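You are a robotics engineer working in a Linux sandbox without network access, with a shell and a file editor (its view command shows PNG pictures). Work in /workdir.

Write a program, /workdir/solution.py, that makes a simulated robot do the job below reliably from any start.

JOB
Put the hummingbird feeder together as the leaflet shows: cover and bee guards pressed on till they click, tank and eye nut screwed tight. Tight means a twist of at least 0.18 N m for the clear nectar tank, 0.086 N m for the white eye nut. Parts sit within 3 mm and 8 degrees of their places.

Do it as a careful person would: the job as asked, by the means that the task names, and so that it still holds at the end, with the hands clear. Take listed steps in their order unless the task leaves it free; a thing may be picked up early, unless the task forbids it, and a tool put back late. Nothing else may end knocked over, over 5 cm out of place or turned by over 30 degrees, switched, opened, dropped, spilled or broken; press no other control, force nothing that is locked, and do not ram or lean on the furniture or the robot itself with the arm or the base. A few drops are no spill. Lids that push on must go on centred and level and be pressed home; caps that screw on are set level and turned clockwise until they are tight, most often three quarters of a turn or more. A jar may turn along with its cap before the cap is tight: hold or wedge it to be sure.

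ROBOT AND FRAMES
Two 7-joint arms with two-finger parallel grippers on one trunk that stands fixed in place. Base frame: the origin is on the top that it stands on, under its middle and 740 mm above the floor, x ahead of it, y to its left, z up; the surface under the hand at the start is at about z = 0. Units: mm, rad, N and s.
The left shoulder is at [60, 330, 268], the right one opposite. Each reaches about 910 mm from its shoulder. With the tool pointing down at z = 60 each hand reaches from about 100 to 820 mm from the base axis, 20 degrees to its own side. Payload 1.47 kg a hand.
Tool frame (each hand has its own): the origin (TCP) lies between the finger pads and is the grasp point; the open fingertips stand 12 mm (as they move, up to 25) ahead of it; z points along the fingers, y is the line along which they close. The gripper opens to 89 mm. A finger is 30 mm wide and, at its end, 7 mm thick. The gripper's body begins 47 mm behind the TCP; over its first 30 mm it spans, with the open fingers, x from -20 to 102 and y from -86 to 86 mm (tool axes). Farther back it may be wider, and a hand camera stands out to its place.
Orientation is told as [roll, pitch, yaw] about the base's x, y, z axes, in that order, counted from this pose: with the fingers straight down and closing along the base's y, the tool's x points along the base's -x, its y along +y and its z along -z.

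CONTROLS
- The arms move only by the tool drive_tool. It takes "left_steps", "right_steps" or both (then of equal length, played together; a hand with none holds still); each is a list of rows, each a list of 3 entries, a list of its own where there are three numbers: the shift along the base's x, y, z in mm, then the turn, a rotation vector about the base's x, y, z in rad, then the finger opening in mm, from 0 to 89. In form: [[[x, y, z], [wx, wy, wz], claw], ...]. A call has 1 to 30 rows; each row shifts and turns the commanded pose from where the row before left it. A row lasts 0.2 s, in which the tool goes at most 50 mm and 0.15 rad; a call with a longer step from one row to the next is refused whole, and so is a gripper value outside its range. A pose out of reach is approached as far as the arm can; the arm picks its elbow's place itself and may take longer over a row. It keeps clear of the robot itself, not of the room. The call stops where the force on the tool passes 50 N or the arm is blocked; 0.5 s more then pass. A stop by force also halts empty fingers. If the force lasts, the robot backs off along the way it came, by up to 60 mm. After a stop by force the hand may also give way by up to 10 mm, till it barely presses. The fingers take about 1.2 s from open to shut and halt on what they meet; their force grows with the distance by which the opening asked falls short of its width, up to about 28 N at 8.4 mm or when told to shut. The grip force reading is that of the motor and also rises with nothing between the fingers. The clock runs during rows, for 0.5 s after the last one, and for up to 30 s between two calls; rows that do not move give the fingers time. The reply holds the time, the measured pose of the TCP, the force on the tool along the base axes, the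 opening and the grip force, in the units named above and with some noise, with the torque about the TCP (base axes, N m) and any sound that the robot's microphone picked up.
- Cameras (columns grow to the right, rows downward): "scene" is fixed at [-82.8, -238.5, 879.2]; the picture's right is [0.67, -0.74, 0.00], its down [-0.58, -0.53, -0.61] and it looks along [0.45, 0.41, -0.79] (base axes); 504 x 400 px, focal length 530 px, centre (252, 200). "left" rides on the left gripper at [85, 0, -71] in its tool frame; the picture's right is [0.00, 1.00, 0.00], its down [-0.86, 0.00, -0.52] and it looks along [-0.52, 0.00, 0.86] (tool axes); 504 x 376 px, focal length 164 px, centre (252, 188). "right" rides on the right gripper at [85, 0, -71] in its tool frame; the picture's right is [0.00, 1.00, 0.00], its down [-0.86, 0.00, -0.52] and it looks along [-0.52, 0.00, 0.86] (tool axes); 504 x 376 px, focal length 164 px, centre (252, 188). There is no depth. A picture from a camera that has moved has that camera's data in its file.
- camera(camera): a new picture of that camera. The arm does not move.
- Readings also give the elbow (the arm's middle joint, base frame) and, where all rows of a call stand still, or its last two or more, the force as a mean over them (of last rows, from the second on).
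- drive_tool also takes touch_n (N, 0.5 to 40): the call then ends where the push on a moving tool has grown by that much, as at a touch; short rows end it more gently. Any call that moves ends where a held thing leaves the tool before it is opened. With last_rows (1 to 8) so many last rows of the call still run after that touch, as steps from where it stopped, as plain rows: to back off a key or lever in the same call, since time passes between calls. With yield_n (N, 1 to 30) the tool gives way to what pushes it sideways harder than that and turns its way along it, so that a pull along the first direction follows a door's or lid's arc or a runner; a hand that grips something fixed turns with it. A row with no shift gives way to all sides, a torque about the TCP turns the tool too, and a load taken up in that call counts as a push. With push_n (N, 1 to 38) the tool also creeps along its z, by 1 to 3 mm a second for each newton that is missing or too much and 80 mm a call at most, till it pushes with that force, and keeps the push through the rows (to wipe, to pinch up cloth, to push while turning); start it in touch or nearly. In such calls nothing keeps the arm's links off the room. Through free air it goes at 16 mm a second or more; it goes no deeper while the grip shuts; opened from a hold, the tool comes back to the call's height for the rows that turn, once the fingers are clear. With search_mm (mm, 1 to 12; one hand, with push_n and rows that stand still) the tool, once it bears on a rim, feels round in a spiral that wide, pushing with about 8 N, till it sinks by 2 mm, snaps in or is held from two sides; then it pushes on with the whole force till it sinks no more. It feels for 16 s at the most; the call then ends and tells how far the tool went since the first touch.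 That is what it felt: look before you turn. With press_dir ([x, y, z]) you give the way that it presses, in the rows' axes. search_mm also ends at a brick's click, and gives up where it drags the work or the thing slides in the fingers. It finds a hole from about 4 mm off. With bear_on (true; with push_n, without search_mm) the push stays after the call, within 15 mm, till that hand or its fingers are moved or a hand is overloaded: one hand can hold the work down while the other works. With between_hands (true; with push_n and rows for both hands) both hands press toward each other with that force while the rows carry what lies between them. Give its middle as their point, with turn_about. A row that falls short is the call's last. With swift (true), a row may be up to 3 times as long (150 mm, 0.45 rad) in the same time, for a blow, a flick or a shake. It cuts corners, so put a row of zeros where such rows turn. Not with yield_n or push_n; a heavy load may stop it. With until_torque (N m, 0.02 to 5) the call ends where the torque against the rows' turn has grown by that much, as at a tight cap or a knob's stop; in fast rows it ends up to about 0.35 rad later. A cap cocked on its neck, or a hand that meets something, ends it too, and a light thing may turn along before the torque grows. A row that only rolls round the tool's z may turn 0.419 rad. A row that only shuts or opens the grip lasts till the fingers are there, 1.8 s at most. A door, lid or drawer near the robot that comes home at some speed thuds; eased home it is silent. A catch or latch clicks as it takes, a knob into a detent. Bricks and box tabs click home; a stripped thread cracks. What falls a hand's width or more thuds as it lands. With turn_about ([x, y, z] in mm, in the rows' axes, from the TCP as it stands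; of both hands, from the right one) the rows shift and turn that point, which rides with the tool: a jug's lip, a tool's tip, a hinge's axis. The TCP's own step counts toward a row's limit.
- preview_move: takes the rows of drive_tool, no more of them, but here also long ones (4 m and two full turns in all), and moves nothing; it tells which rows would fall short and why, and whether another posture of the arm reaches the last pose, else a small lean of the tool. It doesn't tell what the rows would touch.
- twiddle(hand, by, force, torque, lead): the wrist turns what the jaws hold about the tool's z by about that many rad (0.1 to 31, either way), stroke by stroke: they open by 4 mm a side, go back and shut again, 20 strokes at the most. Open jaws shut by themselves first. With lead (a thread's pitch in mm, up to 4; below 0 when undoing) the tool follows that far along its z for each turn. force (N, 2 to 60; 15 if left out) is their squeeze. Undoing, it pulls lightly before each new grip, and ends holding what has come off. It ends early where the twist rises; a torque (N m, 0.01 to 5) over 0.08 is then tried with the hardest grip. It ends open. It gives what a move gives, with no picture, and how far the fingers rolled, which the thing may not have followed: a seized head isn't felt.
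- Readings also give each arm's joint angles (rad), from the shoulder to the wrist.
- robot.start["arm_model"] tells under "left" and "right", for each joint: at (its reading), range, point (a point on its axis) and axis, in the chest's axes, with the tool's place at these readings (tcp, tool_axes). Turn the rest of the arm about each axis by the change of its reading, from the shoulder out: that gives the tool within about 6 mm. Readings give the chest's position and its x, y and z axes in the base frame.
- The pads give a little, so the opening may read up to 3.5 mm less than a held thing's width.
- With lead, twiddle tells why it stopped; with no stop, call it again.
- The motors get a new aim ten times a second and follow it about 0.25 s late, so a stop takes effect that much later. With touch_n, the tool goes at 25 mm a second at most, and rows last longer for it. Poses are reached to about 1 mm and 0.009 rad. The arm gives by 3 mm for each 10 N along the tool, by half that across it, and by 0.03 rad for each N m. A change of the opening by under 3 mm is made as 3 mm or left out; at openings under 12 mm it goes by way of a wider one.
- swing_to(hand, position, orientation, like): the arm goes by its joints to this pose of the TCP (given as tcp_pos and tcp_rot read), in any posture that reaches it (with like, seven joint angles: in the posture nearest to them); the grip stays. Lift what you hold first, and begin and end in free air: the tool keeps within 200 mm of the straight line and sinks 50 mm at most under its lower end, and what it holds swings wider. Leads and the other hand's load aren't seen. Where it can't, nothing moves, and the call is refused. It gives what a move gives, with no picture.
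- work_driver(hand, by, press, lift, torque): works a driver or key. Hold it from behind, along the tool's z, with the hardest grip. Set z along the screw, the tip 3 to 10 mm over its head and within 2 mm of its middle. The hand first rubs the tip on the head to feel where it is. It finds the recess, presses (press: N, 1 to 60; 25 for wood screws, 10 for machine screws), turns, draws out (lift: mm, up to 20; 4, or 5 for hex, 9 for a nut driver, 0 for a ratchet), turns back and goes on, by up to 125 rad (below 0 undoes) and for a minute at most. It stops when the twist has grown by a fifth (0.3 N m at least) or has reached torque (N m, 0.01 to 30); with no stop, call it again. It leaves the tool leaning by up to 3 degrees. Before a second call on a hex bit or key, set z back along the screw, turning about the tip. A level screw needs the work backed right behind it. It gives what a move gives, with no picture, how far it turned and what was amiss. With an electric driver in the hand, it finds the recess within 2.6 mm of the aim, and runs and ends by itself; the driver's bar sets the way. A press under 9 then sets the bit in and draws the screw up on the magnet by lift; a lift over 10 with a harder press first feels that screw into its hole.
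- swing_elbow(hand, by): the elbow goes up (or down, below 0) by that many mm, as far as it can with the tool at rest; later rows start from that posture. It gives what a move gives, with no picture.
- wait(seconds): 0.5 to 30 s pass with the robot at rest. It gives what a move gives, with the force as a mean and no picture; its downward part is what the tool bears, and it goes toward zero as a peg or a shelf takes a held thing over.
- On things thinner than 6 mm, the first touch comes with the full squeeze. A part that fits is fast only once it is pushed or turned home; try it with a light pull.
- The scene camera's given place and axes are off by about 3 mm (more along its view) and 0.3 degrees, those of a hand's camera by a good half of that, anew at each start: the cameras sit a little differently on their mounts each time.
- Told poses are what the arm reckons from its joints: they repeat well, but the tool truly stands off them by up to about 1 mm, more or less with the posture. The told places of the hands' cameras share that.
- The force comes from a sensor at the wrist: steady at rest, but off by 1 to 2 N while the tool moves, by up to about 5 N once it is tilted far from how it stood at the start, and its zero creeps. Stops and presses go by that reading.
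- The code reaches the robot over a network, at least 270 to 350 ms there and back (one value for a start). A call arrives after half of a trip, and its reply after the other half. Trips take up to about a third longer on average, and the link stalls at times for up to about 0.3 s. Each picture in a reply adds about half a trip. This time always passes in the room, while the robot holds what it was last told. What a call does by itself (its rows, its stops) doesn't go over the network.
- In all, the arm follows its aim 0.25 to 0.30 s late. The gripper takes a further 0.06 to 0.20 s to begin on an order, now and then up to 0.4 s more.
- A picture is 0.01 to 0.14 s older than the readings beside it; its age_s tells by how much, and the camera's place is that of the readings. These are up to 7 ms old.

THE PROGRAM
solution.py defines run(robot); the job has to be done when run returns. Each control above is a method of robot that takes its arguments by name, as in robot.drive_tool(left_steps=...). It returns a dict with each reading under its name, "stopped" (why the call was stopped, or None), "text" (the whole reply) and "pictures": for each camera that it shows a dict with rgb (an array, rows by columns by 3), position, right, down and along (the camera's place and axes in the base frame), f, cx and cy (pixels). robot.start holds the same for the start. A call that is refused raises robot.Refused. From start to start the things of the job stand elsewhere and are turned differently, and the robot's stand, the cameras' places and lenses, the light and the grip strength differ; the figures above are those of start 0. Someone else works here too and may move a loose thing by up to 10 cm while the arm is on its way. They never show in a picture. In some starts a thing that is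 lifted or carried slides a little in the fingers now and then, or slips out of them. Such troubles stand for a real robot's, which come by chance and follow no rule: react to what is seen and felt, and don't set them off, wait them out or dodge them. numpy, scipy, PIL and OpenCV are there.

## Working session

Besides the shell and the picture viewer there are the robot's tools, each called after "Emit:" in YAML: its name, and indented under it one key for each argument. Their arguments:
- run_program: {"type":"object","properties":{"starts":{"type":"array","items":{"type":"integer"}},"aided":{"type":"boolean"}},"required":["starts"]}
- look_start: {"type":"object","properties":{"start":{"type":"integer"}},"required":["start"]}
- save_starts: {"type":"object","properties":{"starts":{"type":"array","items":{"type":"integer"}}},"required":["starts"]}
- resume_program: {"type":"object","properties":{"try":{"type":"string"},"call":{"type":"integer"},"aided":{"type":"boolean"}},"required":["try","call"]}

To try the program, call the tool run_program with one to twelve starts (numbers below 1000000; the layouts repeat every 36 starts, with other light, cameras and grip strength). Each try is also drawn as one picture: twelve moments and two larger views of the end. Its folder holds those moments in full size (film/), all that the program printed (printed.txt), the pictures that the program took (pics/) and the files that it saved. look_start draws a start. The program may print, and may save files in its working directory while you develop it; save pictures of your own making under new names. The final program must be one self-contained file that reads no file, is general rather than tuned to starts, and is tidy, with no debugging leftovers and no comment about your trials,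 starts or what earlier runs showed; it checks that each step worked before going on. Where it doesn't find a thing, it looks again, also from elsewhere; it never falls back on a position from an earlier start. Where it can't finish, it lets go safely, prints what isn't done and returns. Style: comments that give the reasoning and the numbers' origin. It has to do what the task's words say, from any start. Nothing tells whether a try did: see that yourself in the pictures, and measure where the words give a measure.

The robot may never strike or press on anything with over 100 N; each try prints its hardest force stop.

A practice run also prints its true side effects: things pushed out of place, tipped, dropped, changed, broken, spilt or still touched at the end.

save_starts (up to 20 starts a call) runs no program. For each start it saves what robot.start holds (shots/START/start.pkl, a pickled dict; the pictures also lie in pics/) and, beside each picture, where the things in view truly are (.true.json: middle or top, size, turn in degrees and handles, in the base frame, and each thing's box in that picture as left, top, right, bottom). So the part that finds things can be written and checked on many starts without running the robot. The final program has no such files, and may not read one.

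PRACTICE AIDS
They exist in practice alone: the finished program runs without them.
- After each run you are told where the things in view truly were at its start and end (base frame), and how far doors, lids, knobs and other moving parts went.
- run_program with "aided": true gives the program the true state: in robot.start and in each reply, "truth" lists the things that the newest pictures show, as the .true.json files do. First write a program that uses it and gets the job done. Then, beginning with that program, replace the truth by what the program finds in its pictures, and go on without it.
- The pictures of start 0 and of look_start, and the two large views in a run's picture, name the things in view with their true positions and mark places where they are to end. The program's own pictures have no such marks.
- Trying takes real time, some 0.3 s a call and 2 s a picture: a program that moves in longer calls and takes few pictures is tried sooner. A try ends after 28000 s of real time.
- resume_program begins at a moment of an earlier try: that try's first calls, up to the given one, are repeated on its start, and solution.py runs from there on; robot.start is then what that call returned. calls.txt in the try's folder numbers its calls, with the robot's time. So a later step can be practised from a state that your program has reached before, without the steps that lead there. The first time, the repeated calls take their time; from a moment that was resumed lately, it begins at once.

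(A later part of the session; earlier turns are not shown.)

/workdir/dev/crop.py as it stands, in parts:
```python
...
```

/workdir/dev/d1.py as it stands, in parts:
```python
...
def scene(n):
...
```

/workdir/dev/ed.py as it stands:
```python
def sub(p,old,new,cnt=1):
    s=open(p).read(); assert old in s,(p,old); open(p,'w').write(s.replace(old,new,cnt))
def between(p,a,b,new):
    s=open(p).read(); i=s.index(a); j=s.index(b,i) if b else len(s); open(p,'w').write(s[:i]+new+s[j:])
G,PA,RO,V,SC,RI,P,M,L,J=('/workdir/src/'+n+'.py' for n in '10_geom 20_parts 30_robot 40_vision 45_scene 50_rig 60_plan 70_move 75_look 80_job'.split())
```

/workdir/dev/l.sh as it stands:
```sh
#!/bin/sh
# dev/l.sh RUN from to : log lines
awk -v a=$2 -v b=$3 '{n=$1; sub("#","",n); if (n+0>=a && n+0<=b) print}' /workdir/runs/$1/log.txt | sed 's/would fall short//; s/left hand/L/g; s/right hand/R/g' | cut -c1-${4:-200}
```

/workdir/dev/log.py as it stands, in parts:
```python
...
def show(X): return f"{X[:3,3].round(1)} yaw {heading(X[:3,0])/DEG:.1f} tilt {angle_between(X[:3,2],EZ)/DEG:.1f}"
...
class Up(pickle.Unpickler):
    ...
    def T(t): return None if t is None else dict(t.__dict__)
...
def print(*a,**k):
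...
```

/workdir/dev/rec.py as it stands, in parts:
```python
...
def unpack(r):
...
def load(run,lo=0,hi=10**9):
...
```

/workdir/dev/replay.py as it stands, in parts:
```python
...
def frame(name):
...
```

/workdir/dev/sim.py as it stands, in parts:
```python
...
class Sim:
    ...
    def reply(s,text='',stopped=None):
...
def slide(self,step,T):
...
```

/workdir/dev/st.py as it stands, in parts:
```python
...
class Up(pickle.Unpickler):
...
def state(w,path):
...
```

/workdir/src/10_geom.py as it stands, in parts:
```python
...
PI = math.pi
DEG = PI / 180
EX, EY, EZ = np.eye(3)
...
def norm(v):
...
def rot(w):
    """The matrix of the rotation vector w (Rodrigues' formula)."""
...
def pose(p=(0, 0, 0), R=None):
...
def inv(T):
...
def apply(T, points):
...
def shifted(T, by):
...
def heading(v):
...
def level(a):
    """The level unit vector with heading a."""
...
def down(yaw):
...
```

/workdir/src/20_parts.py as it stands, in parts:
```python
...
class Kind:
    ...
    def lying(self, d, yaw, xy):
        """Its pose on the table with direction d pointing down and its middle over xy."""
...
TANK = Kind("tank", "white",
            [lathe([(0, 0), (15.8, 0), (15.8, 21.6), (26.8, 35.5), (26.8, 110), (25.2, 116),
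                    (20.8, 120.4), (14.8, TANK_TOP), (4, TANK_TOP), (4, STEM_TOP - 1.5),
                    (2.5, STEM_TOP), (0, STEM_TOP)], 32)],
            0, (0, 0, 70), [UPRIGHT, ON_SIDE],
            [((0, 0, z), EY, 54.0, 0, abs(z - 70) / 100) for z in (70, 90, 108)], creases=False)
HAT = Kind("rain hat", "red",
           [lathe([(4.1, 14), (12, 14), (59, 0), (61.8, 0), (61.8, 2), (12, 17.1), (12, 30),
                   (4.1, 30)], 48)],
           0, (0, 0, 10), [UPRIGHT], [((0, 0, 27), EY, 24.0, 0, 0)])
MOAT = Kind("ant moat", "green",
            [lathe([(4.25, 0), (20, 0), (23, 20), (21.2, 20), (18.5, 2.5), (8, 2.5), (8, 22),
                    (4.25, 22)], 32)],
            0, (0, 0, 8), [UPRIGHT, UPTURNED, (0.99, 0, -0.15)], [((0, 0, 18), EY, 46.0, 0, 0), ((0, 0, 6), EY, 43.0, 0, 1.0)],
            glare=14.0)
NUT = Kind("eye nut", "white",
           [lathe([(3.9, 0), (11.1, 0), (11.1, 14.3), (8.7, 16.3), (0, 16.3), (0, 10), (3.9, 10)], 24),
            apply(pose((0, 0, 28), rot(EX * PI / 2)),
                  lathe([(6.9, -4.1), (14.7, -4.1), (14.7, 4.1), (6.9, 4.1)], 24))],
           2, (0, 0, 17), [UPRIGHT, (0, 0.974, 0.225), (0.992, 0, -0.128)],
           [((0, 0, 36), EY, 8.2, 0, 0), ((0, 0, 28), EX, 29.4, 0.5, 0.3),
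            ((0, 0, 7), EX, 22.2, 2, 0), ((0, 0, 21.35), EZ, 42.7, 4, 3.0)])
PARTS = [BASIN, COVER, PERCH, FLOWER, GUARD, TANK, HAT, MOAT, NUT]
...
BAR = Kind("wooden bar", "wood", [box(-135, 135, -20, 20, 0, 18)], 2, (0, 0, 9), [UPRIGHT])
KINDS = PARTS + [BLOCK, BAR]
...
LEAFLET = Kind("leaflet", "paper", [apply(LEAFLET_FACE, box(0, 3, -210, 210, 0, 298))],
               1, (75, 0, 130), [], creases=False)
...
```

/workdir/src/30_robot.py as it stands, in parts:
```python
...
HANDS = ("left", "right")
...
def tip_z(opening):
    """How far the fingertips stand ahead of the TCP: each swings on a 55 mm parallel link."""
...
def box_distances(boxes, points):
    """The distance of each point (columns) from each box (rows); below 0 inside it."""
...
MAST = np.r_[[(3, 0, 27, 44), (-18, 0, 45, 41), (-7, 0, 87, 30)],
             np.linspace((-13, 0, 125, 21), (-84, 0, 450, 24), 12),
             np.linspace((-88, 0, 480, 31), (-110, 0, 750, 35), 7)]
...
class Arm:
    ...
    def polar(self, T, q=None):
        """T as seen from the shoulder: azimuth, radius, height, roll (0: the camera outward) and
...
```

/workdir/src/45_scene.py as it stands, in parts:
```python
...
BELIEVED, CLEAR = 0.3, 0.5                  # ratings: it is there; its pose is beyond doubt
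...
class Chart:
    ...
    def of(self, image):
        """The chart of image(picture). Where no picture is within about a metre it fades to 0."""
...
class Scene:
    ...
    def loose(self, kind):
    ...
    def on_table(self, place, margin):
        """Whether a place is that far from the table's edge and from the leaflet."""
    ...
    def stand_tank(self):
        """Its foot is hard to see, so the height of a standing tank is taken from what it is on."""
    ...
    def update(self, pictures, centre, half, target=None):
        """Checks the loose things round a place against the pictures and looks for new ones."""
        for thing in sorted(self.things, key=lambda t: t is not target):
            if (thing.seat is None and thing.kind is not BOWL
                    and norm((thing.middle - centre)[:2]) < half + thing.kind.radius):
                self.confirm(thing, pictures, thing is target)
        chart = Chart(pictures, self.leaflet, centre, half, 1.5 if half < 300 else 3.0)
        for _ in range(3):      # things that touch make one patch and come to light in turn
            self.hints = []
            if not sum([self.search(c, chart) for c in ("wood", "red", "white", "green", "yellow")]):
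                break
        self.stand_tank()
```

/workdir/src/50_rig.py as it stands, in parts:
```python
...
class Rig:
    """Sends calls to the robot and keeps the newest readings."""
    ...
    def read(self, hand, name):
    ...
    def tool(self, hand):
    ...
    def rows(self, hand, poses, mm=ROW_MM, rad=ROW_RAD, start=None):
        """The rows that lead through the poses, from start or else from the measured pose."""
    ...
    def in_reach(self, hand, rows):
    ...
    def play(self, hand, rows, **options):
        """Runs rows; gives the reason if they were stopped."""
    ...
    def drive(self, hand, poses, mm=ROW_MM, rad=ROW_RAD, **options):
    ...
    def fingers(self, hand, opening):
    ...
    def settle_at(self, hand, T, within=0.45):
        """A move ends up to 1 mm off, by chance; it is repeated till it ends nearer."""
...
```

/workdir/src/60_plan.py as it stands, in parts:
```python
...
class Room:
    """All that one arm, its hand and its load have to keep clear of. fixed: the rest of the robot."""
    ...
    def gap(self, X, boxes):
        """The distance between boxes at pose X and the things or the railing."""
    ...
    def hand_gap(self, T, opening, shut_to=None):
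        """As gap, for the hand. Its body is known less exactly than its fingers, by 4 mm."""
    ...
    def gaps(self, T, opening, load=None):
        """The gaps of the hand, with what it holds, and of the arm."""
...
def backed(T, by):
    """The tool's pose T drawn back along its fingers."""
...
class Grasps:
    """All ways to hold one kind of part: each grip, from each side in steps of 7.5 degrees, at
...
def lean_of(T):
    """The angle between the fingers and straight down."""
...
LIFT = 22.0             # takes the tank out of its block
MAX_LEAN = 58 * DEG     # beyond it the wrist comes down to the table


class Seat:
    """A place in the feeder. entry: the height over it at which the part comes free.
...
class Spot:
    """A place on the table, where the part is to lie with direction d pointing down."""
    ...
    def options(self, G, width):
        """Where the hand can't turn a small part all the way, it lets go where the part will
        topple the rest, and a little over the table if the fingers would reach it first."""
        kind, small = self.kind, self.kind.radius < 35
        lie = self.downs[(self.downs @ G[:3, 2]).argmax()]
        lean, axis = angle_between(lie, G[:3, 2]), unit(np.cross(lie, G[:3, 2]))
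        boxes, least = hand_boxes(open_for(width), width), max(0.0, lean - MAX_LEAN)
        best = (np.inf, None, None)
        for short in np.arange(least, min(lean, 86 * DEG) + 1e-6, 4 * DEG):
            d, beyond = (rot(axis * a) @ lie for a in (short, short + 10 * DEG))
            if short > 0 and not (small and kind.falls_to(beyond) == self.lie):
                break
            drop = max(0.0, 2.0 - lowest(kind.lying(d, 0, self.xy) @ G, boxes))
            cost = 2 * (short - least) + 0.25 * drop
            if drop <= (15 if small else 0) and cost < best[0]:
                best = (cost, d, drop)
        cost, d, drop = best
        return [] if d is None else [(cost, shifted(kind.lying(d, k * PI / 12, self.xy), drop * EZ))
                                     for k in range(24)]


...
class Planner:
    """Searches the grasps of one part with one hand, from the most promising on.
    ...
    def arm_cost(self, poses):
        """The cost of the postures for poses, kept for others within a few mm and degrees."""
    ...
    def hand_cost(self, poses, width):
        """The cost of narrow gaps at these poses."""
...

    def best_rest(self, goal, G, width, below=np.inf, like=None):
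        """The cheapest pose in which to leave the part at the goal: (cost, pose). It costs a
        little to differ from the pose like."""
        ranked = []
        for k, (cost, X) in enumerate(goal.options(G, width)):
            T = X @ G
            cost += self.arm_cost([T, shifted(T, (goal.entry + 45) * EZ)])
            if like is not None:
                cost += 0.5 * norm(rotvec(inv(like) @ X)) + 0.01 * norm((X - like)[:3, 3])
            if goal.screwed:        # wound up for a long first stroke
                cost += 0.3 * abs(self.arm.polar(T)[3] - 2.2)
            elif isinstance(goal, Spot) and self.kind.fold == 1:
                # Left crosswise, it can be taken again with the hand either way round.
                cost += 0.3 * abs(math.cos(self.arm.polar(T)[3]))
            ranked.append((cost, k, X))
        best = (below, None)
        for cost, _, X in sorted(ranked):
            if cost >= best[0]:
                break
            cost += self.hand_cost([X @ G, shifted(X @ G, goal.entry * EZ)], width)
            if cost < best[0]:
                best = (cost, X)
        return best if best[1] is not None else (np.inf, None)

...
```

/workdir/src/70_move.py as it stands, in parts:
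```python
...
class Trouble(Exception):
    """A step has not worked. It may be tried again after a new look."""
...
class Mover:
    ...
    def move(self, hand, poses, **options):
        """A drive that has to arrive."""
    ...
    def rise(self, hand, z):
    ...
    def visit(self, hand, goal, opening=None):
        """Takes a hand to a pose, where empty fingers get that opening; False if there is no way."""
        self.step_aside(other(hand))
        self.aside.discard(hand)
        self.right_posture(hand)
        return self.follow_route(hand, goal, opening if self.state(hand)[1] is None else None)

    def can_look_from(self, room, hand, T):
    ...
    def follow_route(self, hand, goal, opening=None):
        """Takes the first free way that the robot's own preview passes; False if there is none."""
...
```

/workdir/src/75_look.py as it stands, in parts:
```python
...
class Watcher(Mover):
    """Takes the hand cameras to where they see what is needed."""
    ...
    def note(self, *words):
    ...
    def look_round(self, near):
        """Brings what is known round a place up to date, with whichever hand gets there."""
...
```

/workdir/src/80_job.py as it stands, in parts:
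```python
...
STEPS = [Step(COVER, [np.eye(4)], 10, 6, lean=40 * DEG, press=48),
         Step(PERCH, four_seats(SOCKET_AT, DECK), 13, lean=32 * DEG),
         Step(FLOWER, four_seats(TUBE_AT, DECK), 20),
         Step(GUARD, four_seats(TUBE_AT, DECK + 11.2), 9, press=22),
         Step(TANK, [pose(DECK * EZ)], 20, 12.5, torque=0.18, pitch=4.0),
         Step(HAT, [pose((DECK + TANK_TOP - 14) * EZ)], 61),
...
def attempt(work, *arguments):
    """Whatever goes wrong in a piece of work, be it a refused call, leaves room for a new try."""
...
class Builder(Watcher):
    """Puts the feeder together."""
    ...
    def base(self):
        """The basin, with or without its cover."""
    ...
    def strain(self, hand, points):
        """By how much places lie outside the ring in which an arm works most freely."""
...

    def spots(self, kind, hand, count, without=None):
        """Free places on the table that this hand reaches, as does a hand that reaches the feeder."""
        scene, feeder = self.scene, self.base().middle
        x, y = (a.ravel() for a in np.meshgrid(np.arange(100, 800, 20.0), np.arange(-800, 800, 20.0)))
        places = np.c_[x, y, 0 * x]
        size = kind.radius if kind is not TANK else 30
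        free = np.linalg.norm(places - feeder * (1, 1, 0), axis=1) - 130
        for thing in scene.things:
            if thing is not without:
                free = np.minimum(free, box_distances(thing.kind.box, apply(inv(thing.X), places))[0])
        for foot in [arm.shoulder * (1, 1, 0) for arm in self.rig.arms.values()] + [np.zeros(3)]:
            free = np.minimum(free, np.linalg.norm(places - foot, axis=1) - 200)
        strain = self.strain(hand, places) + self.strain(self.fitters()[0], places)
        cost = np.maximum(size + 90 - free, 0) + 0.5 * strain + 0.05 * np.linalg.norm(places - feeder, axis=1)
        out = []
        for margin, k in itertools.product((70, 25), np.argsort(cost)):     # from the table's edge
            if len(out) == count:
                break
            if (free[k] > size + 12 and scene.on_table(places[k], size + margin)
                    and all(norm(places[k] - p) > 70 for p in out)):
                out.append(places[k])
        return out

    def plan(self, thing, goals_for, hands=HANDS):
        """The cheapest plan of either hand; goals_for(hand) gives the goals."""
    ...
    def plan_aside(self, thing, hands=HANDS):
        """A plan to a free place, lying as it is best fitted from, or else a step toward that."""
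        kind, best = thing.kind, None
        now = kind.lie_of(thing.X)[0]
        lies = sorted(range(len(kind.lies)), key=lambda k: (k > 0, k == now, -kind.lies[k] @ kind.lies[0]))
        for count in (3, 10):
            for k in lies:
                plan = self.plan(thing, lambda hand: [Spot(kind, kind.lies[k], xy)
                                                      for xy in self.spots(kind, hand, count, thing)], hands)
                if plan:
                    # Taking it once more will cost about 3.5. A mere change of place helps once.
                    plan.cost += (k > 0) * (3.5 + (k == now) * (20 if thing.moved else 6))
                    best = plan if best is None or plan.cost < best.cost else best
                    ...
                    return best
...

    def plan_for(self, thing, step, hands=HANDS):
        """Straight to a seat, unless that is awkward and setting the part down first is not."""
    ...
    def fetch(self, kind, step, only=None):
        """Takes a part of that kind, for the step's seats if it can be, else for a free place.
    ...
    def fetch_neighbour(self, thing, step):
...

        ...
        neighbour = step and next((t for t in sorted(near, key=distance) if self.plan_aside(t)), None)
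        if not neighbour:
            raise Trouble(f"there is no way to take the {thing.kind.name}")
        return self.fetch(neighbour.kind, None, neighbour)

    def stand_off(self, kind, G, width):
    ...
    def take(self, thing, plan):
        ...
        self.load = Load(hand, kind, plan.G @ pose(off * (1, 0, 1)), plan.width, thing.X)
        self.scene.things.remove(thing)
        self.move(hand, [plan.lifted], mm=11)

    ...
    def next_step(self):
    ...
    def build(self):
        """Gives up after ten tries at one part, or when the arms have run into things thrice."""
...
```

```bash
cd /workdir && ls dev; cat dev/rec.py; cat dev/sim.py | head -150
```

```text
all.sh
base0.py
c1.py
c2.py
crop.py
crops.py
d1.py
d2.py
d3.py
e1.py
e2.py
e3.py
e4.py
e5.py
ed.py
f1.py
foot.py
g1.py
g2.py
g3.py
g4.py
g5.py
g6.py
guards.pkl
guards_fit.pkl
l.sh
lf.py
lib.py
lies.py
log.py
m1.pkl
m1.py
m2.py
m3.py
measure.py
nutfit.py
p1.py
p2.py
r1.py
rec.py
replay.py
s.py
s1.py
self1.py
self2.py
self3.py
self4.py
shapes.py
sim.py
st.py
t1.py
t2.py
t3.py
t4.py
t5.py
t6.py
t7.py
tab.py
txt.py
x0.py
x1.py
x2.py
x3.py
x4.py
x5.py
x_foot.py
x_self.py
# load(run) -> rig, {call: Picture}
import os,glob,pickle,types,time,sys
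os.environ['OMP_NUM_THREADS']='1'
for f in sorted(glob.glob('/workdir/src/*.py')): exec(compile(open(f).read(),f,'exec'))
np.set_printoptions(precision=2,suppress=True,linewidth=170)
def unpack(r):
    r=dict(r); r['pictures']={k:dict(v,rgb=cv2.imdecode(v['rgb'],1)) for k,v in r['pictures'].items()}; return r
def load(run,lo=0,hi=10**9):
    f=open(f'/workdir/runs/{run}/record.pkl','rb'); w=Watcher(types.SimpleNamespace(start=unpack(pickle.load(f)))); rig=w.rig; n=0; P={}
    w.find_leaflet()
    while n<hi:
        try: c,r=pickle.load(f)
        except EOFError: break
        n+=1
        if isinstance(r,str): continue
        rig.reply.update({k:v for k,v in r.items() if k!='pictures'})
        if c=='camera' and n>=lo:
            (h,s),=unpack(r)['pictures'].items(); P[n]=rig.picture(h,s) if h!='scene' else Picture(s,rig.shapes())
    return w,P
def show(X): return f"{X[:3,3].round(1)} yaw {heading(X[:3,0])/DEG:.0f} tilt {angle_between(X[:3,2],EZ)/DEG:.0f}"
def overlay(pics,items,path='v/a.png',size=300,zoom=1.3):
    tiles=[]; h=size//2
    for p in pics:
        kind,X=items[0]; c=p.project(apply(X,kind.middle)); d=(apply(X,kind.middle)-p.eye)@p.axes[:,2]; s=h/(max(kind.radius,22)/d*p.f*zoom)
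        M=np.array([[s,0,h-s*c[0]],[0,s,h-s*c[1]]]); im=cv2.warpAffine(p.rgb,M,(size,size),flags=cv2.INTER_CUBIC); im=(np.clip(im/255,0,1)**.7*255).astype(np.uint8)
        for kind,X in items:
            _,uv,_,o=model_edges(kind,X,p,[],kind.creases)
            for (u,v),oo in zip(uv*s+M[:,2],o):
                if 0<=u<size-1 and 0<=v<size-1: im[int(v+.5),int(u+.5)]=(0,255,255) if oo else (255,0,255)
        tiles.append(im)
    im=np.concatenate(tiles,1)[...,::-1]
    if path: cv2.imwrite(path,im)
    return im
def brief(S): return ' '.join(f"{t.kind.name.split()[-1][:3]}{t.kind.lie_of(t.X)[0]}:{t.rating:.2f}" for t in S.things)
# kinematic dry run with perfect sight: python3 dev/sim.py LAYOUT [seed] ; env DIST=n moves n things, DROP=p
import os,sys,pickle,glob,json,types,time
os.environ['OMP_NUM_THREADS']=os.environ['OPENBLAS_NUM_THREADS']='1'
N=int(sys.argv[1]); SEED=int(sys.argv[2]) if len(sys.argv)>2 else 0
D=f'/tmp/sim/{N}_{SEED}'; os.makedirs(D,exist_ok=True); os.chdir(D)
for f in sorted(glob.glob('/workdir/src/*.py'))+['/workdir/dev/log.py']: exec(compile(open(f).read(),f,'exec'))
cv2.setNumThreads(1); rng=np.random.default_rng(SEED*100+N)
START=pickle.load(open(f'/workdir/shots/{N}/start.pkl','rb'))
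pack=lambda r:None
ARMS={h:Arm(START,h) for h in HANDS}
lp=f'/workdir/v/leaflet{N}.pkl'
if not os.path.exists(lp):
    w=Watcher(types.SimpleNamespace(start=START)); w.find_leaflet(); pickle.dump(w.scene.leaflet,open(lp,'wb'))
LEAF=pickle.load(open(lp,'rb'))
TRUE=[]; seen={}
for f in glob.glob(f'/workdir/shots/{N}/pics/*.true.json'):
    for t in json.load(open(f))['things']: seen[t['name'],tuple(t['centre'])]=t
for t in seen.values():
    k=next(k for k in KINDS if k.name.split()[-1]==t['name'].split()[-1])
    lie=0 if t['tilt']<30 else {TANK:1,NUT:1}.get(k,2 if k is PERCH else 1)
    TRUE.append(Thing(k,k.lying(k.lies[lie],t['yaw']*DEG,t['centre'])))
pts=np.array([apply(inv(LEAF),t.middle) for t in TRUE]); YL,YH=pts[:,1].min()-120,pts[:,1].max()+120
m=(YL+YH)/2; YL,YH=min(YL,m-700),max(YH,m+700)
OUT=apply(LEAF,[(-635,YL,0),(215,YL,0),(215,YH,0),(-635,YH,0)])
BODY=np.concatenate([MAST[:3]]+[placed(pose(a.shoulder*(1,1,0)),LINKS[0]) for a in ARMS.values()])
def room_for(k,X,but=None,gap=8):
    c=apply(X,k.cloud); l=apply(inv(LEAF),c)
    if l[:,0].max()>-25 and (np.abs(l[:,1]).min()<230 or l[:,0].max()>150) or l[:,0].min()<-600 or l[:,1].min()<YL+40 or l[:,1].max()>YH-40: return False
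    if ball_gaps(BODY,np.c_[c,0*c[:,0]]).min()<14: return False
    if min(norm((c.mean(0)-a.shoulder)[:2]) for a in ARMS.values())>780: return False
    return all(box_distances(t.kind.box,apply(inv(t.X),c)).min()>gap for t in TRUE if t is not but and norm(t.middle-c.mean(0))<t.kind.radius+k.radius+gap)
for k in (BAR,TANK,BLOCK,COVER,HAT,MOAT,NUT,GUARD,FLOWER,PERCH):
    while sum(t.kind is k for t in TRUE)<k.count:
        X=k.lying(k.lies[int(k in(TANK,NUT))],rng.uniform(-PI,PI),apply(LEAF,(rng.uniform(-560,-40),rng.uniform(YL+100,YH-100),0)))
        if room_for(k,X) and X[0,3]>40: TRUE.append(Thing(k,X))
EV=[]
def event(*w): EV.append(' '.join(map(fmt,w))); note(None,'EVENT',*w)
class Sim:
    class Refused(Exception): pass
    def __init__(s):
        s.start=START; s.q={h:np.array(START[h+'_joint angles']) for h in HANDS}; s.T={h:ARMS[h].frames(s.q[h])[-1] for h in HANDS}
        s.op={h:89. for h in HANDS}; s.held=None; s.quiet=False; s.dist=0
    def reply(s,text='',stopped=None):
        r=dict(stopped=stopped,text=text,pictures={})
        for h in HANDS: r.update({h+'_tcp_pos':s.T[h][:3,3].round(1).tolist(),h+'_tcp_rot':Rotation.from_matrix(s.T[h][:3,:3]@DOWN).as_euler('xyz').round(4).tolist(),h+'_joint angles':s.q[h].round(3).tolist(),h+'_opening':s.op[h],h+'_contact_force':[0,0,0],h+'_ft_torque':[0,0,0]})
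        return r
    def solve(s,h,T,q0):
        a=ARMS[h]; q=q0.copy(); free=np.ones(7)
        for it in range(25):
            F=a.frames(q); e=np.r_[T[:3,3]-F[5][:3,3],300*rotvec(T[:3,:3]@F[5][:3,:3].T)]
            if norm(e)<.3: break
            ax=np.array([EZ,F[1][:3,1],F[2][:3,2],F[3][:3,1],F[3][:3,2],F[4][:3,1],F[4][:3,2]])*a.signs[:,None]
            at=np.array([F[1][:3,3]]*3+[F[3][:3,3]]+[F[4][:3,3]]*2+[F[5][:3,3]])
            Jm=np.c_[np.cross(ax,F[5][:3,3]-at),300*ax].T*free*(1,1,.6,1,.6,1,1.5)
            q=q+np.clip(Jm.T@np.linalg.solve(Jm@Jm.T+30*np.eye(6),e)*(1,1,.6,1,.6,1,1.5),-.3,.3)
            c=np.clip(q,a.limits[:,0],a.limits[:,1]); free[c!=q]=0; q=c
        if norm(e)>2: return None,'joint'
        b=a.balls(q); fx=np.r_[MAST,ARMS[other(h)].balls(s.q[other(h)])]; g=min(ball_gaps(b,b)[CAN_MEET].min(),ball_gaps(b[(LINK_OF>=2)&(LINK_OF<6)],fx).min())
        bd=np.r_[fx,b[LINK_OF<=2]]; bd=bd[(bd[:,2]>100)|(bd[:,0]<20)]; fb=finger_boxes(s.op[h])
        g=min(g,(box_distances(fb,apply(inv(T),bd[:,:3]))-bd[:,3]).min()-8)
        for a2 in ARMS.values():
            if norm((T[:3,3]-a2.shoulder)[:2])<200 and box_distances(fb,apply(inv(T),FOOT.cloud+a2.shoulder*(1,1,0))).min()<0: return None,'foot'
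        if g<7*math.sin(T[:3,3].sum()/40+5*T[0,0]+SEED): return None,'self'
        return q,''
    def walk(s,h,rows,real):
        T,q=s.T[h],s.q[h]
        for n,(d,w,op) in enumerate(rows):
            if real and (norm(d)>50 or norm(w)>(.419 if abs(unit(w)@T[:3,2])>.99 else .15)): event('LONG ROW',norm(d),norm(w))
            m=max(1,math.ceil(max(norm(d)/(16 if real else 30),norm(w)/.14)))
            for _ in range(m*(norm(d)+norm(w)>0)):
                U=pose(T[:3,3]+np.array(d)/m,rot(np.array(w)/m)@T[:3,:3]); q2,why=s.solve(h,U,q)
                if q2 is None: return f'would fall short row {n+1} {why}'
                T,q=U,q2
                if real: s.T[h],s.q[h]=T,q; s.carry(h); s.hits(h)
            if real: s.grip(h,op)
        return 'every row is in reach'
    def carry(s,h):
        if s.held and s.held[0]==h: s.held[1].X=s.T[h]@s.held[2]
    def hits(s,h):
        if s.quiet or (SEATING[0] and TARGET[0] and TARGET[0].kind is TANK and norm(s.T[h][:2,3]-TARGET[0].X[:2,3])<10): return
        t=s.held[1] if s.held and s.held[0]==h else None
        r=Room(ARMS[h],MAST,[u for u in TRUE if u is not t],None); g=r.gap(s.T[h],hand_boxes(s.op[h]))
        r2=Room(ARMS[h],MAST,[],LEAF); g2=r2.gap(s.T[h],hand_boxes(s.op[h]))+10
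        if min(g,g2,lowest(s.T[h],hand_boxes(s.op[h])))<-.5 and not(EV and EV[-1].startswith(f'HIT {NC[0]+1} ')): event('HIT',NC[0]+1,h,g,g2)
    def grip(s,h,op):
        if s.held and s.held[0]==h:
            if op>s.op[h]+2: s.release(); s.op[h]=op
        elif op==0 and s.op[h]>0:
            s.op[h]=0.
            for t in TRUE:
                c=apply(inv(s.T[h])@t.X,t.kind.cloud); c=c[(abs(c[:,0])<15.5)&(abs(c[:,1])<45)&(c[:,2]<tip_z(WIDTH[0]))&(c[:,2]>-25)]
                if len(c) and t is TARGET[0]: s.op[h]=WIDTH[0]-1; s.held=(h,t,inv(s.T[h])@t.X)
        else: s.op[h]=op
    def release(s,fall=False):
        t=s.held[1]; s.held=None
        if fall or not SEATING[0]:
            k=t.kind; d=k.settle(-t.X[2,:3]); R=rot(align(t.X[:3,:3]@d,-EZ))@t.X[:3,:3]; m=t.middle
            for n in range(200):
                p=m+(rng.normal(size=3)*(15+n) if fall else 0); X=pose(np.r_[p[:2]-(R@k.middle)[:2],(k.hull@d).max()],R)
                if fall and k.radius<35: X=k.lying(k.lies[rng.integers(len(k.lies))],rng.uniform(0,7),p)
                if not fall or room_for(k,X,t,1): break
            t.X=X
    def drive_tool(s,left_steps=None,right_steps=None,**o):
        h='left' if left_steps else 'right'; rows=left_steps or right_steps; assert len(rows)<=30
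        txt=s.walk(h,rows,True)
        if 'short' in txt: event('SHORT',NC[0]+1,txt)
        if s.held and len(rows)>8 and not s.quiet and rng.random()<float(os.environ.get('DROP',0)) and s.held[1].kind.radius<35: event('drop',s.held[1].kind.name); s.release(True); s.op[h]=0.
        return s.reply()
    def preview_move(s,left_steps=None,right_steps=None):
        rows=left_steps or right_steps
        if len(rows)>30 or sum(norm(r[0]) for r in rows)>4000 or sum(norm(r[1]) for r in rows)>4*PI: event('PREVIEW REFUSED'); raise s.Refused('long')
        return dict(stopped=None,pictures={},text=s.walk('left' if left_steps else 'right',rows,False))
    def swing_elbow(s,hand,by):
        q=ARMS[hand].posture(s.T[hand])
        if q is not None and abs(q[4]-s.q[hand][4])<1.7: s.q[hand]=q
        return s.reply()
    def swing_to(s,hand,position,orientation,like): event('swing',NC[0]); s.q[hand]=np.array(like); s.T[hand]=pose(position,Rotation.from_euler('xyz',orientation).as_matrix()@DOWN); return s.reply()
    def wait(s,seconds): return s.reply()
    def camera(s,camera):
        if camera=='scene': return dict(stopped=None,text='taken',pictures=START['pictures'])
        T=s.T[camera]; R=T[:3,:3]
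        return dict(stopped=None,text='taken',pictures={camera:dict(rgb=np.zeros((376,504,3),np.uint8),f=164,cx=252,cy=188,position=apply(T,CAMERA),right=R@(0,1,0),down=R@(-.856,0,-.517),along=R@(-.517,0,.856))})
S=Sim(); WIDTH=[0]; TARGET=[None]; SEATING=[False]
def twin(t): return min((u for u in TRUE if u.kind is t.kind or (t.kind is BOWL and u.kind is COVER)),key=lambda u:norm(u.middle-t.middle))
def update(self,pictures,centre,half,target=None):
    def visible(t): return norm((t.middle-centre)[:2])<half+t.kind.radius and self.views(t.middle+.5*t.kind.radius*PROBES,pictures,[u for u in self.things if norm(u.middle-t.middle)>1])
    for t in list(self.things):
        if t.seat is None and t.kind is not BOWL and (v:=visible(t)):
            u=twin(t)
            if norm(u.middle-t.middle)>15 or (S.held and u is S.held[1]): self.things.remove(t)
            else: t.X,t.range=u.X.copy(),min(t.range,norm(v[0].eye-t.middle))
    for u in TRUE:
        if u.seat is None and not(S.held and u is S.held[1]) and not any(t.kind is u.kind and norm(t.middle-u.middle)<15 for t in self.things) and (v:=visible(u)):
            t=Thing(u.kind,u.X.copy()); t.rating,t.range=.9,norm(v[0].eye-u.middle); self.things.append(t)
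Scene.update=update
Scene.chart_table=lambda self,p:setattr(self,'table',Table(LEAF,np.array([-635,YL]),np.array([215,YH])))
Watcher.find_leaflet=lambda self:setattr(self.scene,'leaflet',LEAF)
Watcher.follow_load=lambda self,p:None
Watcher.measure_feeder=lambda self,p:True
fit=lambda kind,X,*a,**k:(X,1.0)
match=lambda kind,g,*a:[(1.0,g[0])]
Scene.masks=lambda *a:[]
save_state=lambda b:None
_take=Builder.take
def take(self,thing,plan):
    TARGET[0]=u=twin(thing); WIDTH[0]=plan.width; SEATING[0]=False
    if S.dist<int(os.environ.get('DIST',0)) and rng.random()<.2:
        for _ in range(50):
            X=turned(shifted(u.X,level(rng.uniform(0,7))*rng.uniform(60,100)),EZ*rng.normal(),u.middle)
            X=shifted(turned(u.X,EZ*rng.normal(),u.middle),level(rng.uniform(0,7))*rng.uniform(60,100))
```

```bash
cd /workdir && cat > dev/again.py <<'E'
# b=again(run,K,upto): feeds the recorded replies from state K through the present code; stops before call upto+1, at a mismatch, or at the first Trouble after `upto`
exec(open('/workdir/dev/st.py').read())
class Halt(BaseException): pass
def fmt(w):
    if isinstance(w,np.ndarray) and w.shape==(4,4): return show(w)
    if isinstance(w,Plan): return f"{w.hand} {type(w.goal).__name__} cost {w.cost:.2f} w {w.width} lean {lean_of(w.pick)/DEG:.0f}>{lean_of(w.rest@w.G)/DEG:.0f} to {show(w.rest)}"
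    return f"{w:.2f}" if isinstance(w,(float,np.floating)) else str(w)
def builder(run,K):
    f=open(f'/workdir/runs/{run}/record.pkl','rb')
    class Robot:
        class Refused(Exception): pass
        start=unpack(pickle.load(f)); n=K; upto=K; halt=None
        def __getattr__(s,name):
            def g(**k):
                if s.n>=s.upto: raise Halt('end')
                c,r=pickle.load(f); s.n+=1
                if c!=name: raise Halt(f'mismatch at {s.n}: {name} vs {c}')
                if isinstance(r,str): raise s.Refused(r)
                return unpack(r)
            return g
    for _ in range(K): pickle.load(f)
    b=Builder(Robot()); d,sc,things,fi,mounts,asked,reply=Up(open(f'/workdir/runs/{run}/state_{K}.pkl','rb')).load()
    b.__dict__.update(d); state(b,f'/workdir/runs/{run}/state_{K}.pkl'); b.rig.asked=asked; b.rig.reply.update(reply)
    return b
def again(run,K,upto,talk=False):
    b=builder(run,K); R=b.rig.robot; R.upto=upto
    Watcher.note=(lambda s,*w:print('#',R.n,*map(fmt,w))) if talk else (lambda s,*w:None)
    call=Rig.call
    def c(self,control,**k):
        r=call(self,control,**k)
        if R.n>=upto: raise Halt('end')
        return r
    Rig.call=c
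    try:
        attempt(b.advance,b.next_step()); b.build()
    except Halt as e: print('halt',R.n,e)
    finally: Rig.call=call
    return b
E
cat > /tmp/t.py <<'E'
exec(open('/workdir/dev/again.py').read())
b=again('036_start35',495,534)
for t in b.scene.things:
    if t.seat is None: print(t.kind.name,show(t.X),t.middle,round(t.rating,2))
room=b.room('left',now=True); T=b.rig.tool('left'); op,load=b.state('left')
print(room.gaps(T,op,load),room.hand_gap(T,op),room.gap(T@inv(load.G),load.kind.box))
for dz in (10,20,40,80,120): print(dz,room.gaps(shifted(T,dz*EZ),op,load), room.gaps(backed(T,dz),op,load))
E
python3 /tmp/t.py
```

```text
halt 534 end
wooden bar [ 249.9 -124.3    0.5] yaw 90 tilt 1 [ 249.86 -124.33    9.51] 0.9
wooden block [439.1 524.2   0.8] yaw -0 tilt 1 [438.97 524.12  11.75] 0.7
tank [339.2 577.1   0. ] yaw -0 tilt 1 [337.99 576.92  84.99] 0.31
eye nut [344.5 610.9   0.1] yaw 12 tilt 0 [344.44 610.78  21.48] 0.46
ant moat [554.  601.7   0.1] yaw 2 tilt 0 [554.02 601.66  11.09] 0.67
covered basin [367.2 107.9  16. ] yaw -148 tilt 0 [367.21 107.94  23.5 ] 0.0
rain hat [460.4 360.    0. ] yaw -0 tilt 0 [460.33 359.98  15.03] 0.0
[-10.  40.] 7.944472789764404 -25.110328674316406
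10 [-10.  40.] [-10.  40.]
20 [-10.  40.] [-10.  40.]
40 [-10.  40.] [-10.  40.]
80 [-10.  40.] [-10.  40.]
120 [-10.  40.] [ 7.93 40.  ]
```

```bash
cd /workdir && dev/l.sh 036_start34 700 712 200; python3 dev/crop.py 036_start34 "(160,325,12)" 70 697 699 713 715; cat > /tmp/t.py <<'E'
exec(open('/workdir/dev/again.py').read())
Watcher.note=lambda s,*w:None
b=builder('036_start32',714); b.scene.things=[]; b.scene.leaflet=None
g=Grasps.of(NUT); keep=g.width==29.4; g.cost=np.where(keep,g.cost,np.inf)
arm=b.rig.arms['right']; b.aside={'left'}
room=Room(arm,MAST,[],None)
for r in (300,380,460,540,620):
    row=[]
    for a in range(0,360,30):
        xy=arm.shoulder*(1,1,0)+r*EX
        X=NUT.lying(NUT.lies[1],0,xy); X=NUT.lying(NUT.lies[1],a*DEG-heading(X[:3,2]),xy)
        p=Planner(room,'right',NUT).plan(X,[Spot(NUT,NUT.lies[0],arm.shoulder*(1,1,0)+450*level(-0.3))])
        row.append(p.cost if p else np.inf)
    print(r,np.array(row))
E
timeout 550 python3 /tmp/t.py
```

```text
700 dri r 1  p [207.5, 268.1, 50.2] r [ 0.34  0.89 -0.03] F [-2.1, -0.1, -0.8] Tz -0.11 op 54.7 sw 17 q7 -2.442 
701 dri r 1  p [180.2, 280.0, 45.9] r [0.36 0.89 0.  ] F [-1.8, 0.0, -0.6] Tz -0.09 op 54.7 sw 18 q7 -2.449 
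702 pre r 
703 dri r 1  p [178.9, 278.9, 45.7] r [0.36 0.89 0.  ] F [-1.9, -0.3, -0.7] Tz -0.12 op 54.7 sw 18 q7 -2.45 
704 dri r 1  p [178.8, 279.0, 45.9] r [ 0.37  0.89 -0.01] F [-2.0, -0.5, -0.4] Tz -0.15 op 54.7 sw 18 q7 -2.452 
705 dri r 1  p [180.0, 279.0, 45.8] r [0.36 0.89 0.  ] F [-2.3, -0.5, -0.2] Tz -0.17 op 54.7 sw 18 q7 -2.45 
706 dri r 1  p [179.0, 279.7, 45.7] r [0.37 0.89 0.  ] F [-1.4, 0.1, -0.5] Tz -0.07 op 54.7 sw 18 q7 -2.45 
707 dri r 5 {'touch_n': 5} p [165.9, 285.4, 34.4] r [ 0.36  0.89 -0.01] F [-1.8, -0.1, -0.3] Tz -0.1 op 54.7 sw 19 q7 -2.456 
708 dri r 1  p [166.7, 285.8, 37.2] r [ 0.36  0.89 -0.01] F [-1.2, -0.3, 4.0] Tz -0.1 op 39.9 sw 19 q7 -2.449 
709 dri r 2  p [165.0, 285.7, 51.4] r [0.36 0.89 0.  ] F [-2.0, -0.3, -0.8] Tz -0.13 op 11.8 sw 19 q7 -2.431 ['stopped in row 2 (R): the held thing left the tool']
#709 1175s TROUBLE the eye nut has slipped out
710 pre r 
711 dri r 30  p [191.0, 178.6, 130.3] r [-0.4  -0.21 -2.87] F [-1.3, -0.5, -0.4] Tz -0.09 op 0.0 sw 1 q7 0.473 
712 dri r 4  p [187.5, 169.0, 130.2] r [-0.31 -0.26  3.08] F [-1.1, -0.2, -0.4] Tz -0.06 op 88.5 sw 0 q7 0.864 
300 [4.36 4.36 4.37 4.37 4.43  inf  inf  inf 4.43 4.37 4.37 4.36]
380 [4.36 4.36 4.37 4.37 4.37 4.67  inf 4.67 4.37 4.37 4.37 4.36]
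460 [4.36 4.36 4.37 4.37 4.38 4.67 5.   4.67 4.38 4.37 4.37 4.36]
540 [4.94 4.51 4.37 4.37 4.38 4.67 4.67 4.67 4.38 4.37 4.37 4.51]
620 [ inf  inf  inf 4.38 4.38 4.84 4.67 4.84 4.38 4.38  inf  inf]
```

View /workdir/v/a.png

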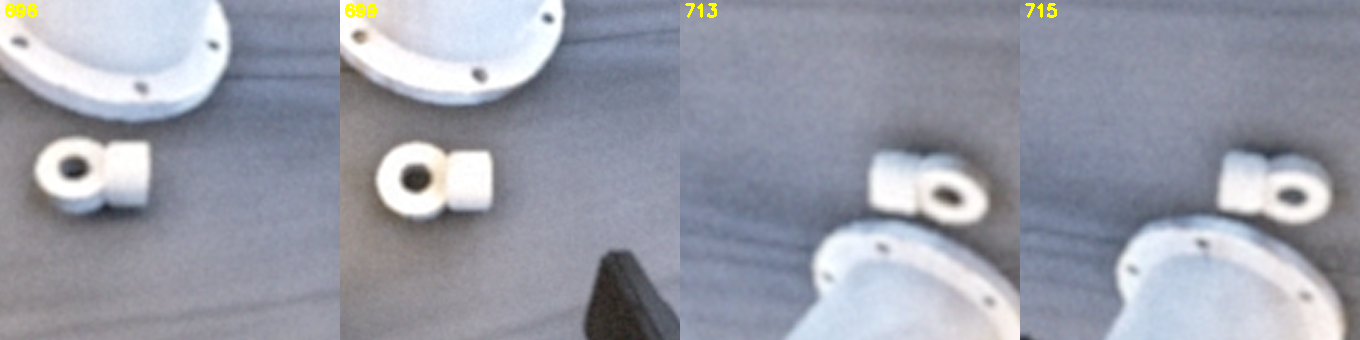

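```bash
cd /workdir && cat > /tmp/t.py <<'E'
exec(open('/workdir/dev/again.py').read())
Watcher.note=lambda s,*w:None
b=builder('036_start32',845)
for t in b.scene.things:
    if t.seat is None: print(t.kind.name,show(t.X))
print('leaflet',show(b.scene.leaflet)); nut=b.scene.loose(NUT)[0]; print('eye dir',nut.X[:3,2])
g=Grasps.of(NUT); keep=g.width==29.4; g.cost=np.where(keep,g.cost,np.inf)
for h in HANDS:
    sp=b.spots(NUT,h,10,nut); print(h,np.array(sp)[:,:2].tolist())
    for n in (3,10):
        p=Planner(b.room(h,nut),h,NUT).plan(nut.X,[Spot(NUT,NUT.lies[0],s) for s in sp[:n]]); print(n,fmt(p))
    for drop in ([LEAFLET],[BAR],[HAT,TANK,MOAT]):
        r=b.room(h,nut); r=Room(r.arm,r.fixed,[t for t in b.scene.things if t is not nut and t.kind not in drop],None if LEAFLET in drop else b.scene.leaflet)
        print(' without',drop[0].name,fmt(Planner(r,h,NUT).plan(nut.X,[Spot(NUT,NUT.lies[0],s) for s in sp[:3]])))
E
timeout 550 python3 /tmp/t.py
```

```text
wooden bar [ 251.4 -126.3    1.8] yaw 91 tilt 1
wooden block [440.8 523.7   0.8] yaw 0 tilt 1
covered basin [448.3 186.7  16. ] yaw 39 tilt 0
eye nut [422.3 -71.9  14. ] yaw 120 tilt 103
leaflet [560.8  46.9   0.2] yaw -3 tilt 0
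eye dir [ 0.85  0.48 -0.22]
left [[600.0, 380.0], [440.0, -60.0], [380.0, -100.0], [580.0, 460.0], [300.0, 600.0], [340.0, 660.0], [440.0, 680.0], [240.0, 640.0], [380.0, 720.0], [280.0, 700.0]]
3 None
10 None
 without leaflet left Spot cost 4.23 w 29.4 lean 35>58 to [600.  383.5   1.8] yaw 0 tilt 9
 without wooden bar None
 without rain hat None
right [[440.0, -60.0], [380.0, -100.0], [360.0, -20.0], [440.0, -140.0], [380.0, -180.0], [280.0, 80.0], [440.0, -220.0], [480.0, 20.0], [320.0, -140.0], [400.0, -280.0]]
3 None
10 None
 without leaflet right Spot cost 4.37 w 29.4 lean 35>58 to [438.2 -56.9   1.8] yaw 30 tilt 9
 without wooden bar None
 without rain hat None
```

```bash
cd /workdir && cp -r src /tmp/src_036 && python3 - <<'E'
exec(open('dev/ed.py').read())
# phantoms
sub(SC,'''        self.stand_tank()
''','''        for kind in KINDS:      # where there are too many, the barely believed ones are false
            doubtful = sorted(self.loose(kind), key=lambda t: t.rating)
            for thing in doubtful[:max(0, sum(t.kind is kind for t in self.things) - kind.count)]:
                if thing.rating < BELIEVED + 0.1 and not thing.moved:
                    self.things.remove(thing)
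        self.stand_tank()
''')
sub(J,'''        self.scene.things.remove(thing)
        self.move(hand, [plan.lifted], mm=11)''','''        for gone in self.scene.loose(kind) if kind.count == 1 else [thing]:
            self.scene.things.remove(gone)      # a second one of its kind was a mistake
        self.move(hand, [plan.lifted], mm=11)''')
# hemmed in
sub(M,'''        return self.follow_route(hand, goal, opening if self.state(hand)[1] is None else None)
''','''        opening = opening if self.state(hand)[1] is None else None
        if self.follow_route(hand, goal, opening):
            return True
        # A hand that seems to be inside something is so only by a mistake; it feels its way up.
        at = self.rig.tool(hand)
        if at[2, 3] > 200 or self.room(hand, now=True).gaps(at, *self.state(hand))[0] > -5:
            return False
        self.rig.drive(hand, [shifted(at, 150 * EZ)], mm=5, touch_n=4)
        return self.follow_route(hand, goal, opening)
''')
# nut
sub(PA,'''            ((0, 0, 7), EX, 22.2, 2, 0), ((0, 0, 21.35), EZ, 42.7, 4, 3.0)])''','''            ((0, 0, 7), EX, 22.2, 2, 0)])''')
sub(P,'''            cost = 2 * (short - least) + 0.25 * drop
''','''            cost = 2 * (short - least) + drop * (1.5 if kind is NUT else 0.25)  # a nut is top-heavy
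''')
sub(P,'''                cost += 0.3 * abs(math.cos(self.arm.polar(T)[3]))
''','''                cost += 0.3 * abs(math.cos(self.arm.polar(T)[3]))
            elif isinstance(goal, Spot) and self.kind is NUT and goal.lie > 0:
                cost += 1.5 * (self.room.gap(X, BEYOND_EYE) < 0)
''')
sub(P,'''MAX_LEAN = 58 * DEG     # beyond it the wrist comes down to the table
''','''MAX_LEAN = 58 * DEG     # beyond it the wrist comes down to the table
# The room that a hand needs to stand a lying nut up, in the nut's frame.
BEYOND_EYE = np.array([(-60.0, 60, -250, 250, 40, 210)])
''')
sub(J,'''                    # Taking it once more will cost about 3.5. A mere change of place helps once.
                    plan.cost += (k > 0) * (3.5 + (k == now) * (20 if thing.moved else 6))''','''                    # Taking it once more will cost about 3.5. A mere change of place is no use
                    # twice in a row.
                    plan.cost += (k > 0) * (3.5 + (k == now) * (20 if self.detours % 2 else 6))''')
# drag
sub(J,'''    def spots(self, kind, hand, count, without=None):
        """Free places on the table that this hand reaches, as does a hand that reaches the feeder."""
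        scene, feeder = self.scene, self.base().middle
''','''    def clearance(self, places, without):
        """How far places lie from the things, and from the room kept round the feeder and the feet."""
        free = np.linalg.norm((places - self.base().middle)[:, :2], axis=1) - 130
        for thing in self.scene.things:
            if thing is not without:
                free = np.minimum(free, box_distances(thing.kind.box, apply(inv(thing.X), places))[0])
        for foot in [arm.shoulder for arm in self.rig.arms.values()] + [np.zeros(3)]:
            free = np.minimum(free, np.linalg.norm((places - foot)[:, :2], axis=1) - 200)
        return free

    def spots(self, kind, hand, count, without=None):
        """Free places on the table that this hand reaches, as does a hand that reaches the feeder."""
        scene, feeder = self.scene, self.base().middle
''')
between(J,'''        free = np.linalg.norm(places - feeder * (1, 1, 0), axis=1) - 130''','''        strain = self.strain(hand, places)''','''        free = self.clearance(places, without)
''')
sub(J,'''        if not neighbour:
            raise Trouble(f"there is no way to take the {thing.kind.name}")
        return self.fetch(neighbour.kind, None, neighbour)
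''','''        return self.fetch(neighbour.kind, None, neighbour) if neighbour else self.drag_out(thing)

    def drags(self, thing):
        """The ways to drag a part toward open table, best first: hand, tool pose on it, shift."""
        kind, cloud = thing.kind, apply(thing.X, thing.kind.cloud)
        off = np.linalg.norm((cloud - apply(thing.X, kind.weight_at))[:, :2], axis=1)
        top = cloud[(cloud[:, 2] - 0.3 * off).argmax()]
        planners = [Planner(self.room(hand, thing), hand, kind) for hand in HANDS]
        touches = sorted(((cost, planner, T) for planner in planners for cost, T in planner.touches(top)),
                         key=lambda touch: touch[0])
        room, ways = planners[0].room, np.array([60 * level(k * PI / 8) for k in range(16)])
        least = min(room.gap(thing.X, kind.box), 3) - 1
        for way in ways[np.argsort(-self.clearance(thing.middle + ways, thing))]:
            if self.scene.on_table(thing.middle + way, kind.radius + 15) and all(
                    room.gap(shifted(thing.X, way * k / 4), kind.box) > least for k in range(1, 5)):
                free = ((planner.hand, T, way) for _, planner, T in touches
                        if planner.hand_cost([shifted(T, way * k / 3) for k in (1, 2, 3)], 0) < np.inf)
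                yield from itertools.islice(free, 2)

    def drag_out(self, thing):
        """Where no grip reaches a part, the shut fingertips press on it lightly and draw it out;
        their rubber holds it better than the table does."""
        rig = self.rig
        for hand, T, way in itertools.islice(self.drags(thing), 6):
            rig.fingers(hand, 0)
            above = shifted(T, 20 * EZ)
            if self.visit(hand, above) and rig.in_reach(hand, rig.rows(hand, [T, shifted(T, way)])):
                rig.settle_at(hand, above, 1.0)
                if rig.drive(hand, [shifted(T, -5 * EZ)], mm=1.5, touch_n=3):
                    rig.play(hand, rig.slide(hand, way, 15), push_n=4, press_dir=[0, 0, -1])
                self.rise(hand, above[2, 3])
                self.note("DRAG", thing.kind.name, hand, T, way)
                thing.range = np.inf
                return self.look_round(thing.middle + way / 2)
        raise Trouble(f"there is no way to take the {thing.kind.name}")
''')
sub(P,'''    def best_rest(self, goal, G, width, below=np.inf, like=None):''','''    def touches(self, point):
        """(Cost, tool pose) for the ways to set the lowest edge of the shut fingertips on a point."""
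        tips = np.array([(x, y, tip_z(0)) for x in (-15, 15) for y in (-7, 7)])
        for lean, a, roll in itertools.product((0.15, 0.4, 0.65, 0.9), np.arange(12) * PI / 6, range(4)):
            R = rot(lean * level(a)) @ down(a + roll * PI / 2)
            T = pose(point - R @ tips[np.argsort(tips @ R[2])[:2]].mean(0), R)
            cost = lean ** 2 + self.arm_cost([T])
            if cost < np.inf:
                cost += self.hand_cost([T, shifted(T, 20 * EZ)], 0)
            if cost < np.inf:
                yield cost, T

    def best_rest(self, goal, G, width, below=np.inf, like=None):''')
E
cat > /tmp/t.py <<'E'
exec(open('/workdir/dev/again.py').read())
Watcher.note=lambda s,*w:None
for K in (681,715):
    b=builder('036_start34',K); nut=b.scene.loose(NUT)[0]; t=time.time()
    print(show(nut.X),nut.middle,fmt(b.plan_for(nut,STEPS[-1])),time.time()-t)
    for h,T,w in itertools.islice(b.drags(nut),4): print(h,show(T),w,round(time.time()-t,1))
for K in (845,):
    b=builder('036_start32',K); nut=b.scene.loose(NUT)[0]; b.detours=0
    for i in range(3):
        t=time.time(); p=b.plan_for(nut,STEPS[-1]); print(fmt(p),round(time.time()-t,1)); 
        if isinstance(p.goal,Seat): break
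        nut.X=p.rest if p.goal.lie else NUT.lying(NUT.lies[0],0,p.rest[:3,3]); b.detours+=1
E
timeout 550 python3 /tmp/t.py
```

```text
[164.4 313.3  14.2] yaw 163 tilt 103 [158.36 293.37   9.22] None 2.3354389667510986
right [172.4 290.2  42.3] yaw 60 tilt 128 [ 55.43 -22.96   0.  ] 2.7
left [174.4 297.5  42.3] yaw -90 tilt 128 [ 55.43 -22.96   0.  ] 2.7
right [172.4 290.2  42.3] yaw 60 tilt 128 [60.  0.  0.] 2.7
left [174.4 297.5  42.3] yaw -90 tilt 128 [60.  0.  0.] 2.7
[156.4 308.3  14.2] yaw 162 tilt 104 [150.16 288.47   9.19] None 2.238898277282715
right [163.9 285.3  42.3] yaw 60 tilt 128 [ 55.43 -22.96   0.  ] 2.6
left [163.9 285.3  42.3] yaw -120 tilt 128 [ 55.43 -22.96   0.  ] 2.6
right [163.9 285.3  42.3] yaw 60 tilt 128 [ 42.43 -42.43   0.  ] 2.6
left [163.9 285.3  42.3] yaw -120 tilt 128 [ 42.43 -42.43   0.  ] 2.6
left Spot cost 10.29 w 22.2 lean 2>2 to [369.6 -82.   14.1] yaw -150 tilt 103 13.6
left Spot cost 4.47 w 29.4 lean 28>58 to [601.6 386.    3.3] yaw 165 tilt 17 4.3
left Seat cost 0.60 w 8.2 lean 0>0 to [448.3 186.7 188. ] yaw 39 tilt 0 0.1
```

```bash
cd /workdir && cat dev/all.sh; sed -n 150,220p dev/sim.py; nproc
```

```text
#!/bin/sh
# dev/all.sh SEED layouts...   -> /tmp/sim/all_SEED.txt
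cd /workdir; s=$1; shift; : > /tmp/sim/all_$s.txt
echo "$@" | tr ' ' '\n' | xargs -P ${PAR:-2} -I{} sh -c "timeout 1500 python3 dev/sim.py {} $s 2>&1 | grep -v ^Trouble | tail -4 | cut -c1-420 >> /tmp/sim/all_$s.txt"
            X=shifted(turned(u.X,EZ*rng.normal(),u.middle),level(rng.uniform(0,7))*rng.uniform(60,100))
            if room_for(u.kind,X,u): u.X=X; S.dist+=1; event('moved',u.kind.name,u.middle.round()); TARGET[0]=None; break
    return _take(self,thing,plan)
Builder.take=take
def lower(self,T,below,force): self.rig.drive(self.load.hand,[T]); return True
Builder.lower=lower
_slide=Builder.slide_in
def slide(self,step,T):
    SEATING[0]=True; r=_slide(self,step,T); TARGET[0].seat=1
    if step.kind is COVER: next(t for t in TRUE if t.kind is BASIN).seat=1
    return r
Builder.slide_in=slide
Builder.clicked=lambda self:True; Builder.caught=lambda self:True
_tw=[0]
def twist(self,hand): _tw[0]+=1; return 0. if _tw[0]%7 else .5
Rig.twist=twist
b=Builder(S); t0=time.time()
try:
    b.prepare() if os.environ.get('NB') else b.build()
except Exception: traceback.print_exc()
T_=[l.split('TROUBLE')[1].strip() for l in open('notes.txt') if 'TROUBLE' in l]
print(N,SEED,'DONE' if not b.next_step() else 'FAILED '+b.next_step().kind.name,f'{NC[0]} calls {time.time()-t0:.0f}s aside',len(b.aside),'|',EV[:8],T_[:8])
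if os.environ.get('X'): exec(os.environ['X'])
2
```

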